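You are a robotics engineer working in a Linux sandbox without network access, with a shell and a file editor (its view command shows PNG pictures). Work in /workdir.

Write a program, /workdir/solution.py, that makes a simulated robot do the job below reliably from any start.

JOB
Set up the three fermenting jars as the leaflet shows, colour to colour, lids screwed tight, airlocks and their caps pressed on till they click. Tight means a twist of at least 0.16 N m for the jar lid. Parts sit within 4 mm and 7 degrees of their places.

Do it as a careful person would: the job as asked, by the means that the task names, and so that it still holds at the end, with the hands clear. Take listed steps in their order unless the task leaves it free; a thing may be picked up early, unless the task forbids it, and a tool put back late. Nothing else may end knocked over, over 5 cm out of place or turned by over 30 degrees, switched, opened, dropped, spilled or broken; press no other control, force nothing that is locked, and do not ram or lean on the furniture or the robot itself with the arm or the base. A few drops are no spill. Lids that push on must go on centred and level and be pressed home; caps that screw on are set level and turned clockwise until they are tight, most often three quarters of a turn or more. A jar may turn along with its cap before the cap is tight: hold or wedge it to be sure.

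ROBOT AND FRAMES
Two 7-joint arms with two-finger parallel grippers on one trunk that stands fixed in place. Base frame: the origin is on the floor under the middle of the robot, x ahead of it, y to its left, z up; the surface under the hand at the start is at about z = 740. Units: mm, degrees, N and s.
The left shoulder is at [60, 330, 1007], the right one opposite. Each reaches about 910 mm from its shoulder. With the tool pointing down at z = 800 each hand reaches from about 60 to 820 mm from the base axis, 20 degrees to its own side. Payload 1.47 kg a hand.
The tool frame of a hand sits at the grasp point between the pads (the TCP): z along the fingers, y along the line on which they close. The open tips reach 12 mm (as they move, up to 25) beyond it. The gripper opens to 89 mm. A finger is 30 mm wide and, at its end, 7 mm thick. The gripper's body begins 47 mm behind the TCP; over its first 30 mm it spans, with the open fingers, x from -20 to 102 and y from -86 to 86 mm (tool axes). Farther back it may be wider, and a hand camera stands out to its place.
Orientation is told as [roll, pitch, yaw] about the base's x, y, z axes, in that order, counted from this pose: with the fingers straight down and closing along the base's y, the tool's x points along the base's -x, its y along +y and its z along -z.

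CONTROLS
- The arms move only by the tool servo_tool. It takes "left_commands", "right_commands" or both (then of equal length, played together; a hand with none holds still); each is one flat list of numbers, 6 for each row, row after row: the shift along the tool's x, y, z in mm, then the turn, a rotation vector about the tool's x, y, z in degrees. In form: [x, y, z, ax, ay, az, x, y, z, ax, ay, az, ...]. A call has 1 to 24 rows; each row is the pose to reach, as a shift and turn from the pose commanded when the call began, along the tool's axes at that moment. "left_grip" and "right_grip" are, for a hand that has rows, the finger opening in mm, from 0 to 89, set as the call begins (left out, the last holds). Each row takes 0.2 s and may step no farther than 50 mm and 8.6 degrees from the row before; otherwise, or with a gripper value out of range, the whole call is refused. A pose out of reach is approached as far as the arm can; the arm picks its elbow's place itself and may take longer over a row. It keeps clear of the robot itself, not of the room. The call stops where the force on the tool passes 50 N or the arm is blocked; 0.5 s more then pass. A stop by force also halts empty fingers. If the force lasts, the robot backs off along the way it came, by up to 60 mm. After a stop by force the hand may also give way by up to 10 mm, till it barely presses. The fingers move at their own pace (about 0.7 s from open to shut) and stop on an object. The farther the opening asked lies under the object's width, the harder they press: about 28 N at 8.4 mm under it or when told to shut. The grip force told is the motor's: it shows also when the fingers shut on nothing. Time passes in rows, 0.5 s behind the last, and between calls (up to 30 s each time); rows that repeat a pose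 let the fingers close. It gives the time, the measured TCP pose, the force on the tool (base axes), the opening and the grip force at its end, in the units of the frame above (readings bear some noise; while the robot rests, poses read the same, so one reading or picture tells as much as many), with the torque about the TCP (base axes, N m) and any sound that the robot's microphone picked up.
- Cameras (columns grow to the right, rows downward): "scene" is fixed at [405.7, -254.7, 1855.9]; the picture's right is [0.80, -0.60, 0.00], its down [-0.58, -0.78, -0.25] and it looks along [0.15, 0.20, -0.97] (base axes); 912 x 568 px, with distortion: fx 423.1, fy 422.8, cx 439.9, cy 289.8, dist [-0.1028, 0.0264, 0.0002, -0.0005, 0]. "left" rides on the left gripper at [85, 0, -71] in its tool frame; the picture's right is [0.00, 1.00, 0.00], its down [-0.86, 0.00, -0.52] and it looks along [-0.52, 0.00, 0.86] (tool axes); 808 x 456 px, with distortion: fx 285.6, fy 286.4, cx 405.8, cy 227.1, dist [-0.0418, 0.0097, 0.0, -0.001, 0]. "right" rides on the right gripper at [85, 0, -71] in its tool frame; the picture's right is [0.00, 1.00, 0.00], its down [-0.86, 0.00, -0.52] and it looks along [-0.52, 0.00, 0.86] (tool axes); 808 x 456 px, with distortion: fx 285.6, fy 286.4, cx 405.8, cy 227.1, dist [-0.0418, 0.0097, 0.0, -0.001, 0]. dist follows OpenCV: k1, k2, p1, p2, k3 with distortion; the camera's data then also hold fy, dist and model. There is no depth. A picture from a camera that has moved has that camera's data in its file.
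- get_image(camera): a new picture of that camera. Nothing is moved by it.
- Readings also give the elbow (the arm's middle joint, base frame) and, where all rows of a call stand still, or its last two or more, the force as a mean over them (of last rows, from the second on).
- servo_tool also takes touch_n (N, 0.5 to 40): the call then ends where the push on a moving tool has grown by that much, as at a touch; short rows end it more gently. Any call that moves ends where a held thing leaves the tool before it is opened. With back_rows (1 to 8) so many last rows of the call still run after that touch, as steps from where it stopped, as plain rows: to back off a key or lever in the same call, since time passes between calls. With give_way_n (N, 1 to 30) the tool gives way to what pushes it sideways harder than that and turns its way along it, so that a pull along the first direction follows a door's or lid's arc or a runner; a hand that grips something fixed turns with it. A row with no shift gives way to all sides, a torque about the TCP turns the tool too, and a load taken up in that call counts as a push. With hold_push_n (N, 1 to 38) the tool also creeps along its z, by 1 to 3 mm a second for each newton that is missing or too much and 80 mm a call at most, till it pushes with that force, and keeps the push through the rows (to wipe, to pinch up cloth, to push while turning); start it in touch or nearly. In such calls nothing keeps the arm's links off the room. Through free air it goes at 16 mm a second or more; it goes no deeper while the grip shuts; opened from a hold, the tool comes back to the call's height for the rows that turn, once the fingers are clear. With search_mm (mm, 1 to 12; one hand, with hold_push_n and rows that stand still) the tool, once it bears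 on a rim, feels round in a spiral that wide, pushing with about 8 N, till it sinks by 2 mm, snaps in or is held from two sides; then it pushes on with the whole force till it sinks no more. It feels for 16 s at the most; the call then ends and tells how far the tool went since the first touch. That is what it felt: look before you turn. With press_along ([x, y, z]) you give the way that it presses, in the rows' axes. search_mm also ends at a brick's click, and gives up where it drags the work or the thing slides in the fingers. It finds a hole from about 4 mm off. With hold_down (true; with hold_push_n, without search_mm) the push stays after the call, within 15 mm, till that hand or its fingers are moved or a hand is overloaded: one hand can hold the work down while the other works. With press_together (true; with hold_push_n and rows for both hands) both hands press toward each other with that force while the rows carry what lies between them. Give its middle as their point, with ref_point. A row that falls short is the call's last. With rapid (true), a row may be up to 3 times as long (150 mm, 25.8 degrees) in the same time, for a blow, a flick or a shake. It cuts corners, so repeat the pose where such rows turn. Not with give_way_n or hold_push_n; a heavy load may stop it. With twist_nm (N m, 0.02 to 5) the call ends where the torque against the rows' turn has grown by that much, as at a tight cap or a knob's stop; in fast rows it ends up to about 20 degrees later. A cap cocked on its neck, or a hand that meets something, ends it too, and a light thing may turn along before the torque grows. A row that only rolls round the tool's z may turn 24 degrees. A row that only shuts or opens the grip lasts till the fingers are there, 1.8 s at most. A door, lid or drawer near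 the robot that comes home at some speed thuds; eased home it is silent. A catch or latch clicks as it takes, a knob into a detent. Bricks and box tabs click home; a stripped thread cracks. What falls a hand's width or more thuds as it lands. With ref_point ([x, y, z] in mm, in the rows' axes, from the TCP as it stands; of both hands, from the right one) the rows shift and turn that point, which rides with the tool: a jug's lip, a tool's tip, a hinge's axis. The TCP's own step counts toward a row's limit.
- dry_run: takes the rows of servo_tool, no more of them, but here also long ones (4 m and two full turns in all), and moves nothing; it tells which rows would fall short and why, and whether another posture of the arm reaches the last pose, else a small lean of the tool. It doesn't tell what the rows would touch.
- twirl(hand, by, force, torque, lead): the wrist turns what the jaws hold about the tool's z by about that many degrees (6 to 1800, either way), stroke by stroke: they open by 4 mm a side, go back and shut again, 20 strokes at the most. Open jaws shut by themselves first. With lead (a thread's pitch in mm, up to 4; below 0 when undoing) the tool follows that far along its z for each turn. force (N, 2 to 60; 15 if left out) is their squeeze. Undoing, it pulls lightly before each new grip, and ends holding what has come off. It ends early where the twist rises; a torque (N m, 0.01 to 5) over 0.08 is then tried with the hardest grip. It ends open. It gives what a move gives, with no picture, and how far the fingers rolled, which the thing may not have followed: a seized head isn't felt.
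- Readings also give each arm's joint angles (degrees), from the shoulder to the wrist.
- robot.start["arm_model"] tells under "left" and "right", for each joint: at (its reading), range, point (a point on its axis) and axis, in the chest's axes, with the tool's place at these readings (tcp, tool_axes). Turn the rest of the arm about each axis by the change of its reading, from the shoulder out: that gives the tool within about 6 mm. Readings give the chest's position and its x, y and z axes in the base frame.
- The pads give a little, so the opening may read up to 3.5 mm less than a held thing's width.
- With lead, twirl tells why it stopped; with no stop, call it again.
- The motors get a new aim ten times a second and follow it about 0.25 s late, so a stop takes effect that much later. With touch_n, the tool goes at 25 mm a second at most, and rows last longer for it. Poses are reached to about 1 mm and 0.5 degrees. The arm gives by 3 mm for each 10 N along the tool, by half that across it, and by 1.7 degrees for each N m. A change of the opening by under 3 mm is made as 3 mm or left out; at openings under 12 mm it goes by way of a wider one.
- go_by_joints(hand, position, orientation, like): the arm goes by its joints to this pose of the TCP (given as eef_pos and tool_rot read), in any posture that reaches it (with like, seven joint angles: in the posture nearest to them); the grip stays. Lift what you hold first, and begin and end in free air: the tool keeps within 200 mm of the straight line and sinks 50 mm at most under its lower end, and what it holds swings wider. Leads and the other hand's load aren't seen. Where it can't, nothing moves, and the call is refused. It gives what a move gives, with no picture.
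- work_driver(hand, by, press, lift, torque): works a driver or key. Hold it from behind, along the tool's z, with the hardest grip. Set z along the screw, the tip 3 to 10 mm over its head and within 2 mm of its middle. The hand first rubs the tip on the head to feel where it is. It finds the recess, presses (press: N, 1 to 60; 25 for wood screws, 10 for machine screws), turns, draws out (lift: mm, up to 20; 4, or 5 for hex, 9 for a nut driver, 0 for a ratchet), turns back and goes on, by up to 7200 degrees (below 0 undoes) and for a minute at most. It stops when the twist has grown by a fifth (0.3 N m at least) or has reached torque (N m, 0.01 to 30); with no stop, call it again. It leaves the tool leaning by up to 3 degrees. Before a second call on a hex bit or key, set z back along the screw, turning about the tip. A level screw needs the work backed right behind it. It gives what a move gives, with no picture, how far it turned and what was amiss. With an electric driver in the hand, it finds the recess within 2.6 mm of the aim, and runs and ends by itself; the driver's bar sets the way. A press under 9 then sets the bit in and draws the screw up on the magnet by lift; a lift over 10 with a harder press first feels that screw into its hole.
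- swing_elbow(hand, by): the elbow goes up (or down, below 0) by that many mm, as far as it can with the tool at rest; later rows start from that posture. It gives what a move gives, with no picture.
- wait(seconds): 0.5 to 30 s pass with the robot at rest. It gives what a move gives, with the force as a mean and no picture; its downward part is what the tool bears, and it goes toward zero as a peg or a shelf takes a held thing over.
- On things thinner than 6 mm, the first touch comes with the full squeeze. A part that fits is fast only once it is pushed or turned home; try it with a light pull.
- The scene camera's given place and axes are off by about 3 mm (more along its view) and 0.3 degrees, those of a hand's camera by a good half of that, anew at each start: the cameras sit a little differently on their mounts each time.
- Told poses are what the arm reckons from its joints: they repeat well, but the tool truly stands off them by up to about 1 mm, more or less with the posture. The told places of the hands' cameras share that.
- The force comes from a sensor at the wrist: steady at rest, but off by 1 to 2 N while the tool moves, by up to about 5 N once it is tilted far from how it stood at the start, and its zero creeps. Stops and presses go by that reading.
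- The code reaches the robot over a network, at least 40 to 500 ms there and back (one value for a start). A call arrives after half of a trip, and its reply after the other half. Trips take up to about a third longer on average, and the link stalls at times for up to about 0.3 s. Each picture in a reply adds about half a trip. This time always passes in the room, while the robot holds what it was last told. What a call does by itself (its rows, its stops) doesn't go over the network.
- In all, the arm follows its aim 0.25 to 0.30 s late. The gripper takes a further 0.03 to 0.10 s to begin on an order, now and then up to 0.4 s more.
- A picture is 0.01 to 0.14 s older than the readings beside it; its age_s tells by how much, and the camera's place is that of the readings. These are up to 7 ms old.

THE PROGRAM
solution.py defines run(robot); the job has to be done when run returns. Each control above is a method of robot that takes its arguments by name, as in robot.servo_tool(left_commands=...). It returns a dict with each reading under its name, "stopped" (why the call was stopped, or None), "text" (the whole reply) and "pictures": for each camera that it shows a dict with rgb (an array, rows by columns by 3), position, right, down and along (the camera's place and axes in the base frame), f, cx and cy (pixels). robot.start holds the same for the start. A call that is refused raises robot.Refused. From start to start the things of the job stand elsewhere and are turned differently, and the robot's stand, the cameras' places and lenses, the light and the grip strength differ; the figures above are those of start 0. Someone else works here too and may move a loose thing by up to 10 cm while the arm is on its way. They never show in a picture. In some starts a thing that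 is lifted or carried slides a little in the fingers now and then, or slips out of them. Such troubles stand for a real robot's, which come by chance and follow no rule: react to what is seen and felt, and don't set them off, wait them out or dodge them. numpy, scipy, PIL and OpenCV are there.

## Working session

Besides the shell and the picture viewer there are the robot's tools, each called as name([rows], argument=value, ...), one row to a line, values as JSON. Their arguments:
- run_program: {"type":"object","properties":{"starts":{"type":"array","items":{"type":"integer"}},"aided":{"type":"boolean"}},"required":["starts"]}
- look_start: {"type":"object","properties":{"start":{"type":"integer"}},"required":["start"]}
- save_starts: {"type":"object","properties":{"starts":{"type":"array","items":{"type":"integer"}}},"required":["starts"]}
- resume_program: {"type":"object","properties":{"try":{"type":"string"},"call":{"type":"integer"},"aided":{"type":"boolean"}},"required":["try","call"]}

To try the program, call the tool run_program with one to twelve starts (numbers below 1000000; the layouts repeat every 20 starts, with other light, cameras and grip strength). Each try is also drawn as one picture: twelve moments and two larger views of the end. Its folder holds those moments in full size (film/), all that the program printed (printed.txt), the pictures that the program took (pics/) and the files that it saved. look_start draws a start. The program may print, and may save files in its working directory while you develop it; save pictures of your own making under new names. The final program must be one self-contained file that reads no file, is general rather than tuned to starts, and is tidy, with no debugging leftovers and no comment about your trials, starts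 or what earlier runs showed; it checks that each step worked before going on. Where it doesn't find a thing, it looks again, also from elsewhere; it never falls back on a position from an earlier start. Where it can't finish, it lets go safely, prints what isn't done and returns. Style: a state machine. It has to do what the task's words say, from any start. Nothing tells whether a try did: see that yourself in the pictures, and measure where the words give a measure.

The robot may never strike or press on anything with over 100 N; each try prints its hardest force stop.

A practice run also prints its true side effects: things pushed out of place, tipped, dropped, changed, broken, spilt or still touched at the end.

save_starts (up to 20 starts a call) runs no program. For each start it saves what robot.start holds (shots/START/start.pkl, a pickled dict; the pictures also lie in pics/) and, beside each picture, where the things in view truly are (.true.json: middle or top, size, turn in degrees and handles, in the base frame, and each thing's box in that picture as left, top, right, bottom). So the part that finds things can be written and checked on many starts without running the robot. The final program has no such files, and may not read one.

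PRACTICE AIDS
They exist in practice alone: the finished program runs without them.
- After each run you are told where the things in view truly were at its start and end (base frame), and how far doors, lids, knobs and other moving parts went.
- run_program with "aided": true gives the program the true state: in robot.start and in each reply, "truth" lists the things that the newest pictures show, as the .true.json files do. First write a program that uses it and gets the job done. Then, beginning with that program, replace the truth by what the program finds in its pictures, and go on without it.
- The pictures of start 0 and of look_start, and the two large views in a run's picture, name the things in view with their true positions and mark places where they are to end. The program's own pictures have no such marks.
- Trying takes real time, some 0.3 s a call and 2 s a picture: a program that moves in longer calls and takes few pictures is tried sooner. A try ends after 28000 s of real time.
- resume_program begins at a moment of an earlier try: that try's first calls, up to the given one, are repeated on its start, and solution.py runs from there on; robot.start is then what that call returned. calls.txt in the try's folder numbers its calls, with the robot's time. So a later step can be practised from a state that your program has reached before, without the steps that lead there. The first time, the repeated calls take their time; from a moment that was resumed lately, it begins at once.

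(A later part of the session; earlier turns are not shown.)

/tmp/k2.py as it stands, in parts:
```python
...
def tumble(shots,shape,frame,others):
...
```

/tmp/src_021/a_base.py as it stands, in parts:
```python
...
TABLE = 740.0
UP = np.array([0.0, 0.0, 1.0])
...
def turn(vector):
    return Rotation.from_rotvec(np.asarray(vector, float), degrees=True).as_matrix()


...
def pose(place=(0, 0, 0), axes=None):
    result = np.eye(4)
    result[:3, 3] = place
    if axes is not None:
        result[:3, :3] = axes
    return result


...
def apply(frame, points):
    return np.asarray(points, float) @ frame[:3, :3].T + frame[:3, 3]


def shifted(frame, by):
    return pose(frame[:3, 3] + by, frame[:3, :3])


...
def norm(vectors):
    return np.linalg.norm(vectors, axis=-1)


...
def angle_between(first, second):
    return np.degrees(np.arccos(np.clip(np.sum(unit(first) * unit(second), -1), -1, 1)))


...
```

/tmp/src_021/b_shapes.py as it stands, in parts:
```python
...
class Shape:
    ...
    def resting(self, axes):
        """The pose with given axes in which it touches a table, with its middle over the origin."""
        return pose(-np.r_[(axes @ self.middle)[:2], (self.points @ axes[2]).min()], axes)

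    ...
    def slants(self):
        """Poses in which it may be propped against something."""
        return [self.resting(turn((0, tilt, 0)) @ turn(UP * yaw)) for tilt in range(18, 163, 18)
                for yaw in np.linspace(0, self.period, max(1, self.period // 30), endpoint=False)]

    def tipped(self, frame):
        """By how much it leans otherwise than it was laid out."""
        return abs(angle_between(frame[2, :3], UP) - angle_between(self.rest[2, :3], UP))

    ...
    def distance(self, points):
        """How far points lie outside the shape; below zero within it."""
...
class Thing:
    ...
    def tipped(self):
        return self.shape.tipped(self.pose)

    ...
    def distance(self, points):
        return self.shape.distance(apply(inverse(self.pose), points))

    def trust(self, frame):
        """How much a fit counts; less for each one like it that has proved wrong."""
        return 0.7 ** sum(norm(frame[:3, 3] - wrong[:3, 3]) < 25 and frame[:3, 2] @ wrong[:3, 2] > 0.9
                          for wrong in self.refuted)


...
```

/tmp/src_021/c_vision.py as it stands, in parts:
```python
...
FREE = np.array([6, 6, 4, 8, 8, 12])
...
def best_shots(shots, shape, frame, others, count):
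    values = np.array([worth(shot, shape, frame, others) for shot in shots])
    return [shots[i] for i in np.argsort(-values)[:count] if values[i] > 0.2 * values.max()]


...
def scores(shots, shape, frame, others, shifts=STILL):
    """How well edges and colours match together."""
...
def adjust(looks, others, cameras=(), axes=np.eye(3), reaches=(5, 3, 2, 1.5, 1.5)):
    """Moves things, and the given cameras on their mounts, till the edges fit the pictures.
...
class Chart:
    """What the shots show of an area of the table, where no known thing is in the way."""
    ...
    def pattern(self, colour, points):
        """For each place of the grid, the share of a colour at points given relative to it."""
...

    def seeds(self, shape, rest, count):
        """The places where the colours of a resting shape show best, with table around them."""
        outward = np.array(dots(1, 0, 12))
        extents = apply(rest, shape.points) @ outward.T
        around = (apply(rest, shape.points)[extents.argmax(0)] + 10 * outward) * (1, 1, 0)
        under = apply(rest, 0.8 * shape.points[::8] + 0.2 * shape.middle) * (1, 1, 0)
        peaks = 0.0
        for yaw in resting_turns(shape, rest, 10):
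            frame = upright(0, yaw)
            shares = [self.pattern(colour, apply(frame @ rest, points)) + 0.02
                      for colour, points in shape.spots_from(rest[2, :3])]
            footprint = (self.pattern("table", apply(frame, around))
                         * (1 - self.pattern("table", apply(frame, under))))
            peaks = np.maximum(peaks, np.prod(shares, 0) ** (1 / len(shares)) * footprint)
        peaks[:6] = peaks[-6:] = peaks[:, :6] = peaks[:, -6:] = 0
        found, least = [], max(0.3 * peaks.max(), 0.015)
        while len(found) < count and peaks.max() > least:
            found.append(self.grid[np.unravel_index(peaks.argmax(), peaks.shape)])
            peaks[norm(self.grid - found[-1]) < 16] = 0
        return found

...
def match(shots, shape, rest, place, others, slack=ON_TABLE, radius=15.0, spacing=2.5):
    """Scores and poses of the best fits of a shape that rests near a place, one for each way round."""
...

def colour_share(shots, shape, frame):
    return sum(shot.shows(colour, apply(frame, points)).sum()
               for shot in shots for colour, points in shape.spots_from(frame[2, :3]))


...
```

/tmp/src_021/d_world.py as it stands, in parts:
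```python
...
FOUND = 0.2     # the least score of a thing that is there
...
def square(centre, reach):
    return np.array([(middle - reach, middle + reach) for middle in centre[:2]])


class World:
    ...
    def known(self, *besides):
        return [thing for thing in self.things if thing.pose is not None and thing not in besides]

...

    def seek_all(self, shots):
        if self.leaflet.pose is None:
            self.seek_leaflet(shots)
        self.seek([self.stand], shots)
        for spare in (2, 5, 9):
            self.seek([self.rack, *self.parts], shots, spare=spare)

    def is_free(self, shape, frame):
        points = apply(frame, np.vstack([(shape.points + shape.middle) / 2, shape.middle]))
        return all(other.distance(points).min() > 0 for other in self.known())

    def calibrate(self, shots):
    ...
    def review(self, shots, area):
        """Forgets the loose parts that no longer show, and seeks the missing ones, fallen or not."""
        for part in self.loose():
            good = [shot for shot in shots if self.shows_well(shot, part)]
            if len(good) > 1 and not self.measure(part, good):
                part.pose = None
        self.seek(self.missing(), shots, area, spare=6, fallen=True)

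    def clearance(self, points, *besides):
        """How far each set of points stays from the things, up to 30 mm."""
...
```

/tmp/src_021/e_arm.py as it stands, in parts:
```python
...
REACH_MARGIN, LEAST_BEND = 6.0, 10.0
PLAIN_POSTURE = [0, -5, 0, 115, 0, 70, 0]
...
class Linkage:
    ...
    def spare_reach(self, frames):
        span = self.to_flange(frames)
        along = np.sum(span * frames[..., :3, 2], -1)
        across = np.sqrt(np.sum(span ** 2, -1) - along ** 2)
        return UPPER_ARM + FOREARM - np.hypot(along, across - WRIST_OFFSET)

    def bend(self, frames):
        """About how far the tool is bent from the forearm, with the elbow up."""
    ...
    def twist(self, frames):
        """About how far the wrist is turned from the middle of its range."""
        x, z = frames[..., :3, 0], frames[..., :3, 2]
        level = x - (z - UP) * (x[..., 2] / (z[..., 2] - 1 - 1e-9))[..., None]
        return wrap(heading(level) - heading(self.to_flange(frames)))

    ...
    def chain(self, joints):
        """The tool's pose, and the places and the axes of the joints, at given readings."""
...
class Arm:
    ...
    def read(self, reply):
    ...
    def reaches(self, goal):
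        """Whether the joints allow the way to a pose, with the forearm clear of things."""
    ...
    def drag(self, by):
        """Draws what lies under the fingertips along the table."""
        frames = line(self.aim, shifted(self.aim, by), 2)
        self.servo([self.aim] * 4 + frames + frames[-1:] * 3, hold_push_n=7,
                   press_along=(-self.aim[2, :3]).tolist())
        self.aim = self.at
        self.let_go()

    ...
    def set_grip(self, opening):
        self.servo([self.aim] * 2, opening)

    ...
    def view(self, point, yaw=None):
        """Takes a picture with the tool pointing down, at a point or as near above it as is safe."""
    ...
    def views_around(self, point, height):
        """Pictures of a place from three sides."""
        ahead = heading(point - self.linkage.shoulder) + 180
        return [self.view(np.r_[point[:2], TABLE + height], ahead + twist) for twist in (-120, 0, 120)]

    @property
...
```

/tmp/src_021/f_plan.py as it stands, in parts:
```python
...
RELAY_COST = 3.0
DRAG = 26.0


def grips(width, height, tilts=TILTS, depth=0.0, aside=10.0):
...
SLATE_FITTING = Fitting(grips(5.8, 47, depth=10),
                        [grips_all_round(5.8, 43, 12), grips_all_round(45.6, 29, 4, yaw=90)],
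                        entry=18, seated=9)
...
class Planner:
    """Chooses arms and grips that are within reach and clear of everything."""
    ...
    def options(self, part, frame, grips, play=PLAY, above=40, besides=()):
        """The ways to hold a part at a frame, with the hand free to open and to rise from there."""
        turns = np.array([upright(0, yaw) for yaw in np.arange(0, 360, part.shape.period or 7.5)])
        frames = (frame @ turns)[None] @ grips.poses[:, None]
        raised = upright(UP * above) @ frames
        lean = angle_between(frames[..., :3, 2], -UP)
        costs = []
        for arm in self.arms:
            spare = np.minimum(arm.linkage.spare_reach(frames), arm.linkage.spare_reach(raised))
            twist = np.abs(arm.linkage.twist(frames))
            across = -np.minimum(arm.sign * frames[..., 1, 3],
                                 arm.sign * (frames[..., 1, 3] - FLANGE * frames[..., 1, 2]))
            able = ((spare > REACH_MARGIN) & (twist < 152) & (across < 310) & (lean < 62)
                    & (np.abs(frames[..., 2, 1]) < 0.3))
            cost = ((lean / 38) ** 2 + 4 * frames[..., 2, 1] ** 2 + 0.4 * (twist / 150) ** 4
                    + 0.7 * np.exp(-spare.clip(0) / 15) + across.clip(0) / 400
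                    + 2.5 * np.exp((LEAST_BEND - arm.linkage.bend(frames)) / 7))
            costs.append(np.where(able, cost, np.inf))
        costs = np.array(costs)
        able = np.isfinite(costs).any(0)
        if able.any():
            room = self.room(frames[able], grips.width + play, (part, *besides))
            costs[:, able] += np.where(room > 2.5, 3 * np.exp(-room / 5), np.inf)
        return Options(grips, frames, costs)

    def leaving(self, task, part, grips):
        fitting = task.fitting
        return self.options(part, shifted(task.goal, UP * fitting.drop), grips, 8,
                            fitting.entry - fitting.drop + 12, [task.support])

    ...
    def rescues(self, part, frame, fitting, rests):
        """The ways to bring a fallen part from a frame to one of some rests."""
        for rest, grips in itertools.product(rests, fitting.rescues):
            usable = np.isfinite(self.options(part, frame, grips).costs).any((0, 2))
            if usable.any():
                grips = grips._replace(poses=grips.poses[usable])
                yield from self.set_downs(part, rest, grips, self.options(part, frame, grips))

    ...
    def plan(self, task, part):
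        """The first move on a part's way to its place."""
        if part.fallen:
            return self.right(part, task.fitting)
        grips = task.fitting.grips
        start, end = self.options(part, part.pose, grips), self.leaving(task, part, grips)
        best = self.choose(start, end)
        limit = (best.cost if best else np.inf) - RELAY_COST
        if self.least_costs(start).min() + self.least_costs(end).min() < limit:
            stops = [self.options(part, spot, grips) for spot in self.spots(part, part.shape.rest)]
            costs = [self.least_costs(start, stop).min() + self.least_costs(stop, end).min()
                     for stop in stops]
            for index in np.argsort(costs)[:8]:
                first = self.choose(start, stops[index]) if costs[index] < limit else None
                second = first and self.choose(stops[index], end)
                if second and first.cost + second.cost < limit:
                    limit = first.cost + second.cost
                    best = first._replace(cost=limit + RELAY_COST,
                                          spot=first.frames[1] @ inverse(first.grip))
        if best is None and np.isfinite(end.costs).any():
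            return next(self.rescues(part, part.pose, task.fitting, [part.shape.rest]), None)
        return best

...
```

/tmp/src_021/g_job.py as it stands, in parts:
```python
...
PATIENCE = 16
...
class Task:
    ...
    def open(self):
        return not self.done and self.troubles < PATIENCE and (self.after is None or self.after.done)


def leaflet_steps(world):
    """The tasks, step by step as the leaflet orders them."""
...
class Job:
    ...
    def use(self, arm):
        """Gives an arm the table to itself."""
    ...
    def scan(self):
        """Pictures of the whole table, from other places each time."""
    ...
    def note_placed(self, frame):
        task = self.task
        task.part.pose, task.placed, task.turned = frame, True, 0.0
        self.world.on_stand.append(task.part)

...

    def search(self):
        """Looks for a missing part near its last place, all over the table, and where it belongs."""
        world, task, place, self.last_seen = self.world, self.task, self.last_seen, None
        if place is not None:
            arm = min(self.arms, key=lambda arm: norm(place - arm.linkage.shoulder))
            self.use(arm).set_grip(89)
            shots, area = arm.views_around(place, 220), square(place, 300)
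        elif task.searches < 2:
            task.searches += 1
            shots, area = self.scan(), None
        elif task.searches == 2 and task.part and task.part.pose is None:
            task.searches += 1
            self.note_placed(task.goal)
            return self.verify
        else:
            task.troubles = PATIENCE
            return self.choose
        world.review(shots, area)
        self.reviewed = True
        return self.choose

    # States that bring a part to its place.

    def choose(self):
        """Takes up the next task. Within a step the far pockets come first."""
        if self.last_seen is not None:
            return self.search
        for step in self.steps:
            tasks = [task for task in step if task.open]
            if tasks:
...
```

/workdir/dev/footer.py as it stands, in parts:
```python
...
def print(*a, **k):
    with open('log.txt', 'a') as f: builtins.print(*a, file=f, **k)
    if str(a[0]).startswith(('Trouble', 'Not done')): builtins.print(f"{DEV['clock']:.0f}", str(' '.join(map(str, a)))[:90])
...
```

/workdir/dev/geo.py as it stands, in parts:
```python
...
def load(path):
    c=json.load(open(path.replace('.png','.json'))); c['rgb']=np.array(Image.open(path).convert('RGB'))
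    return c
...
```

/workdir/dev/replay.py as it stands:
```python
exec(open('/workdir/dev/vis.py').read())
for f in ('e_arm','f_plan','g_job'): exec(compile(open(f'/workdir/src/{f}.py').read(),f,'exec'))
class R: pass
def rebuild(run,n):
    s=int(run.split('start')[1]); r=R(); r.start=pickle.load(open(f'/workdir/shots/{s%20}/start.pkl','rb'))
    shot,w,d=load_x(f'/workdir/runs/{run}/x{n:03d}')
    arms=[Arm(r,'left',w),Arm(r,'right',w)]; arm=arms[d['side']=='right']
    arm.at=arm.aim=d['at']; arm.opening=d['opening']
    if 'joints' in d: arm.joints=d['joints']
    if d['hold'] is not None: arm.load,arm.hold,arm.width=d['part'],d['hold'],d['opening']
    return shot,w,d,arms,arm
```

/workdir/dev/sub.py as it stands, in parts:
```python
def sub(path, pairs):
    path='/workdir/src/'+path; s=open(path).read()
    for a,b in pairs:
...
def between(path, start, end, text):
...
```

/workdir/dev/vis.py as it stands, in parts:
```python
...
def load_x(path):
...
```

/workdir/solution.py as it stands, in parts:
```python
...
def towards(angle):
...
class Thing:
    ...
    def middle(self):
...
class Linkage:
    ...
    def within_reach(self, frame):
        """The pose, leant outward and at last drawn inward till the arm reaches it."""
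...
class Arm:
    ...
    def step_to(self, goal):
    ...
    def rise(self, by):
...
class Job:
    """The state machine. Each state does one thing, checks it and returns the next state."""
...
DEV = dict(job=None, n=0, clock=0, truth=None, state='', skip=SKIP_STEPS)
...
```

```bash
cd /workdir && cat > /tmp/e1.py <<'E'
exec(open('/workdir/dev/sub.py').read())
sub('c_vision.py', [
('''    def seeds(self, shape, rest, count):
        """The places where the colours of a resting shape show best, with table around them."""
''','''    def seeds(self, shape, rest, count, within=None):
        """The places where a resting shape's colours show best: with table around, or within a mask."""
'''),
('''            footprint = (self.pattern("table", apply(frame, around))
                         * (1 - self.pattern("table", apply(frame, under))))
''','''            footprint = within if within is not None else (
                self.pattern("table", apply(frame, around)) * (1 - self.pattern("table", apply(frame, under))))
'''),
('''def colour_share(shots, shape, frame):
''','''def tumble(shots, shape, frame, others):
    """The score and pose of the best fit that ever smaller turns about a shape's axes lead to."""
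    trial, best = Thing("trial", shape), (0.0, frame)
    shots = best_shots(shots, shape, frame, others, 4)
    shifts = np.array(list(itertools.product(range(-9, 10, 3), repeat=3)), float)
    for angle in (90, 45, 22, 11):
        fits = [best]
        for axis in (*np.eye(3), *-np.eye(3), np.zeros(3)):
            frame = best[1] @ pose(shape.middle, turn(angle * axis)) @ pose(-shape.middle)
            trial.pose = shifted(frame, shifts[scores(shots, shape, frame, others, shifts).argmax()])
            adjust([(trial, shots, FREE)], others)
            fits.append((scores(shots, shape, trial.pose, others)[0], trial.pose))
        best = max(fits, key=lambda fit: fit[0])
    return best


def colour_share(shots, shape, frame):
'''),
])
sub('d_world.py', [
('''    def seek_all(self, shots):
''','''    def seek_perched(self, part, shots):
        """Seeks a part that has fallen onto the stand, however it may lie there."""
        shape, others = part.shape, self.known()
        chart = Chart(shots, square(self.stand.middle, 210), self.known(self.stand))
        over = self.stand.distance(chart.grid + 5 * UP) < 10
        stances = [shifted(stance, UP * height) for height in (16, 30)
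                   for stance in (shape.rest, *shape.falls, *shape.slants[::2])]
        fits = [fit for stance in stances for place in chart.seeds(shape, stance, 2, over)
                for fit in match(shots, shape, stance, place, others, FREE)]
        for _, start in sorted(fits, key=lambda fit: -fit[0] * part.trust(fit[1]))[:5]:
            score, frame = tumble(shots, shape, start, others)
            if (score > (FOUND if part.pose is None else part.score)
                    and self.is_free(shape, frame, self.stand, part)):
                part.pose, part.score = frame, score

    def seek_all(self, shots):
'''),
('''    def is_free(self, shape, frame):
        points = apply(frame, np.vstack([(shape.points + shape.middle) / 2, shape.middle]))
        return all(other.distance(points).min() > 0 for other in self.known())
''','''    def is_free(self, shape, frame, *besides):
        """Whether a shape could be at a pose: over the table, and not within another thing."""
        points = apply(frame, np.vstack([(shape.points + shape.middle) / 2, shape.middle]))
        return (norm(points[-1, :2] - points[-1, :2].clip(*self.table.T)) < 10
                and all(other.distance(points).min() > 0 for other in self.known(*besides)))
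'''),
])
sub('f_plan.py', [
('''            able = ((spare > REACH_MARGIN) & (twist < 152) & (across < 310) & (lean < 62)
                    & (np.abs(frames[..., 2, 1]) < 0.3))
''','''            able = ((spare > REACH_MARGIN) & (twist < 152) & (lean < 62) & (np.abs(frames[..., 2, 1]) < 0.3)
                    & (across < np.minimum(2.4 * (frames[..., 0, 3] - TRUNK), 310)))
'''),
('''DRAG = 26.0
''','''DRAG = 26.0
TRUNK = 190.0   # how far ahead of the base a hand may begin to cross to the other side
'''),
('''            return next(self.rescues(part, part.pose, task.fitting, [part.shape.rest]), None)
''','''            rests = [part.shape.rest, part.shape.resting(part.pose[:3, :3])]
            return next(self.rescues(part, part.pose, task.fitting, rests), None)
'''),
])
sub('e_arm.py', [
('''        return [self.view(np.r_[point[:2], TABLE + height], ahead + twist) for twist in (-120, 0, 120)]
''','''        above = np.array([max(point[0], 300), point[1], TABLE + height])
        return [self.view(above, ahead + twist) for twist in (-120, 0, 120)]
'''),
])
between('g_job.py','    def search(self):','    # States that bring a part','''    def search(self):
        """Looks for a missing part near its last place, all over the table, and on the stand."""
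        world, task, place, self.last_seen = self.world, self.task, self.last_seen, None
        part = next((part for part in task.parts if part.pose is None), None)
        task.searches += place is None
        if place is not None:
            arm = min(self.arms, key=lambda arm: norm(place - arm.linkage.shoulder))
            self.use(arm).set_grip(89)
            world.review(arm.views_around(place, 220), square(place, 300))
        elif task.searches in (1, 4):
            world.review(self.scan(), None)
        elif task.searches == 2:
            task.part = part
            self.note_placed(task.goal)
            return self.verify
        elif task.searches == 3:
            ends = apply(world.stand.pose, [(-110, 0, 0), (110, 0, 0)])
            world.seek_perched(part, [shot for end in ends for shot in self.arm.views_around(end, 230)])
        else:
            task.troubles = PATIENCE
        self.reviewed = True
        return self.choose

''')
E
python /tmp/e1.py && ./build.sh dev && export OMP_NUM_THREADS=1 && cat > /tmp/k5.py <<'E'
exec(open('/workdir/dev/replay.py').read())
L=[load_x(f'/workdir/runs/021_start49/x{n:03d}') for n in (80,81,82,89)]; shots=[l[0] for l in L]
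shot,w,d,arms,arm=rebuild('021_start49',82); pl=Planner(w,arms)
for a in arms: a.world=w; a.joints=np.array(PLAIN_POSTURE,float); a.at=a.aim=a.linkage.chain(a.joints)[0]
part=w.slate; part.pose=None
t0=time.time(); w.seek_perched(part,shots); print(time.time()-t0, part.score, part.middle, part.tipped)
c=pl.plan(leaflet_steps(w)[6][0],part); print(c and (c.arm.side,c.cost,c.width,[f[:3,2].round(2) for f in c.frames],c.spot))
for p in (w.tamper,w.caps[0],w.cups[1],w.bells[0],w.weights[0],w.lids[2]):
    q=Thing(p.name,p.shape); t0=time.time(); w.seek_perched(q,shots); print(q.name, round(time.time()-t0), q.score, q.pose is not None and (q.middle,q.tipped))
E
python /tmp/k5.py
```

```text
2260 solution.py
36.00837802886963 0.40371944709658636 [600.52 -28.8  791.73] 42.362117303953525
None
tamper 17 0.0 False
green cap 11 0.21815319873736133 (array([405.65, -69.76, 785.43]), np.float64(52.94763836440069))
purple airlock 20 0.0 False
bell 8 0.0 False
weight 7 0.26337394201400827 (array([353.9 ,   8.58, 773.95]), np.float64(92.42307208904373))
orange lid 20 0.0 False
```

```bash
cd /workdir && export OMP_NUM_THREADS=1 && grep -n "seek_perched\|def tumble\|TRUNK" src/*.py && cat > /tmp/k6.py <<'E'
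exec(open('/workdir/dev/replay.py').read())
shot,w,d,arms,arm=rebuild('021_start49',82); pl=Planner(w,arms)
for a in arms: a.world=w; a.joints=np.array(PLAIN_POSTURE,float); a.at=a.aim=a.linkage.chain(a.joints)[0]
part=w.slate; part.pose=pickle.load(open('/tmp/slate_pose.pkl','rb'))
np.set_printoptions(precision=2,suppress=True)
g=SLATE_FITTING.rescues[0]
o=pl.options(part,part.pose,g)
for side,gi,ti in np.argwhere(np.isfinite(o.costs)):
    f=o.frames[gi,ti]; print(side,gi,ti,o.costs[side,gi,ti],f[:3,3],'z',f[:3,2],'y',f[:3,1],'reaches',arms[side].reaches(f), 'grip',g.poses[gi][:3,2])
fr=o.frames.reshape(-1,4,4); lean=angle_between(fr[:,:3,2],-UP); ok=np.flatnonzero(lean<62)
room=pl.room(fr[ok],g.width+14,[part]); room8=pl.room(fr[ok],g.width+8,[part])
for i in np.argsort(-room)[:14]:
    f=fr[ok[i]]; print(round(room[i],1),round(room8[i],1),'lean',round(lean[ok[i]]),'roll',round(f[2,1],2),[ (round(a.linkage.spare_reach(f)),round(a.linkage.twist(f)),round(a.linkage.bend(f))) for a in arms])
print(np.isfinite(pl.leaving(leaflet_steps(w)[6][0],part,SLATE_FITTING.grips).costs).sum())
E
python /tmp/k6.py
```

```text
src/c_vision.py:397:def tumble(shots, shape, frame, others):
src/d_world.py:110:    def seek_perched(self, part, shots):
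src/f_plan.py:10:TRUNK = 190.0   # how far ahead of the base a hand may begin to cross to the other side
src/f_plan.py:116:                    & (across < np.minimum(2.4 * (frames[..., 0, 3] - TRUNK), 310)))
src/g_job.py:173:            world.seek_perched(part, [shot for end in ends for shot in self.arm.views_around(end, 230)])
1 122 0 2.3911489536665926 [604.16 -30.24 811.63] z [-0.33 -0.08 -0.94] y [ 0.63 -0.76 -0.16] reaches True grip [ 0.87  0.   -0.5 ]
5.8 7.5 lean 20 roll -0.16 [(5, 70, 91), (10, 14, 93)]
5.8 7.5 lean 20 roll 0.16 [(5, -110, 91), (10, -166, 93)]
5.2 7.2 lean 25 roll 0.16 [(-2, -111, 99), (-12, -166, 107)]
5.2 7.2 lean 25 roll -0.16 [(-2, 69, 99), (-12, 14, 107)]
4.7 6.7 lean 29 roll -0.16 [(-9, 68, 100), (-33, 14, 111)]
4.7 6.7 lean 29 roll 0.16 [(-9, -112, 100), (-33, -166, 111)]
4.2 5.8 lean 34 roll 0.16 [(-16, -113, 101), (-54, -166, 115)]
4.2 5.8 lean 34 roll -0.16 [(-16, 67, 101), (-54, 14, 115)]
3.8 4.5 lean 39 roll -0.16 [(-23, 66, 103), (-75, 14, 119)]
3.8 4.5 lean 39 roll 0.16 [(-23, -114, 103), (-75, -166, 119)]
3.1 3.7 lean 20 roll 0.16 [(6, -110, 90), (14, -165, 92)]
3.1 3.7 lean 20 roll -0.16 [(6, 70, 90), (14, 15, 92)]
3.0 3.5 lean 44 roll -0.16 [(-30, 65, 104), (-95, 14, 123)]
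3.0 3.5 lean 44 roll 0.16 [(-30, -115, 104), (-95, -166, 123)]
14
```

```bash
cd /workdir && export OMP_NUM_THREADS=1 && cat > /tmp/k7.py <<'E'
exec(open('/workdir/dev/replay.py').read())
shot,w,d,arms,arm=rebuild('021_start49',82); pl=Planner(w,arms)
for a in arms: a.world=w; a.joints=np.array(PLAIN_POSTURE,float); a.at=a.aim=a.linkage.chain(a.joints)[0]
part=w.slate; p0=pickle.load(open('/tmp/slate_pose.pkl','rb'))
np.set_printoptions(precision=2,suppress=True)
rng=np.random.default_rng(0); task=leaflet_steps(w)[6][0]
for k in range(6):
    part.pose=p0@pose(shape_m:=part.shape.middle)@pose(rng.normal(0,0.5,3)*(k>0),turn(rng.normal(0,1.5,3)*(k>0)))@pose(-shape_m)
    t0=time.time(); c=pl.plan(task,part); dr=pl.drag(part)
    print(k,round(part.tipped),c and (c.arm.side,round(c.cost,1),[round(angle_between(f[:3,2],-UP)) for f in c.frames],round(part.shape.tipped(c.spot))),'drag',dr[0] and (dr[0].arm.side,dr[0].frames[0][:3,3]),dr[1],round(time.time()-t0))
E
python /tmp/k7.py
```

```text
0 43 ('right', np.float64(2.8), [20, 20], 43) drag ('left', array([608.41, -21.3 , 855.83])) [-13.   -22.52   0.  ] 0
1 43 None drag ('left', array([609.51, -22.1 , 854.94])) [-13.   -22.52   0.  ] 0
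2 43 ('right', np.float64(2.5), [17, 17], 43) drag ('left', array([610.23, -20.68, 856.07])) [-13.   -22.52   0.  ] 0
3 42 ('left', np.float64(5.0), [16, 55], 0) drag ('left', array([608.35, -20.35, 855.8 ])) [-13.   -22.52   0.  ] 0
4 43 None drag ('left', array([609.01, -21.51, 855.19])) [-13.   -22.52   0.  ] 0
5 43 ('right', np.float64(2.0), [19, 19], 43) drag ('left', array([608.14, -20.63, 856.21])) [-13.   -22.52   0.  ] 0
```

```bash
cd /workdir && cat > /tmp/e2.py <<'E'
exec(open('/workdir/dev/sub.py').read())
sub('d_world.py', [('(score > (FOUND if part.pose is None else part.score)','(score > (1.4 * FOUND if part.pose is None else part.score)')])
E
python /tmp/e2.py && cat > dev/drops2.py <<'E'


# ---- practice: letting go over the stand
_seat = Job.seat
def seat(self):
    arm, task = self.arm, self.task
    if 'rng' not in DEV:
        DEV['rng'] = rng = np.random.default_rng(int(self.world.stand.middle[0] * 100))
        kind = int(rng.integers(6))
        DEV['todo'] = [self.steps[0][rng.integers(3)], self.steps[max(kind, 1)][rng.integers(3)], self.steps[6][0], self.steps[7][0]]
    rng = DEV['rng']
    if task not in DEV['todo']:
        return _seat(self)
    DEV['todo'].remove(task)
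    arm.rise(30)
    goal = arm.linkage.within_reach(shifted(arm.aim, rng.uniform(10, 25) * towards(rng.uniform(0, 360))))
    if self.planner.room([goal], arm.opening + 15, [arm.load])[0] > 3 and self.world.clearance(apply(goal @ arm.hold, arm.load.shape.points)[None], arm.load)[0] > 3:
        arm.step_to(goal)
    arm.set_grip(arm.opening + 15)
    self.robot.wait(seconds=3)
    print(f"## dropped {task.part.name} at {task.part.middle} tipped {task.part.tipped:.0f}")
    builtins.print(f"{DEV['clock']:.0f} dropped {task.part.name}")
    return self.recover
Job.seat = seat
E
./build.sh dev && cat dev/drops2.py >> solution.py && python3 -m py_compile solution.py && cp -r src /tmp/src_022
```

```text
2260 solution.py
```

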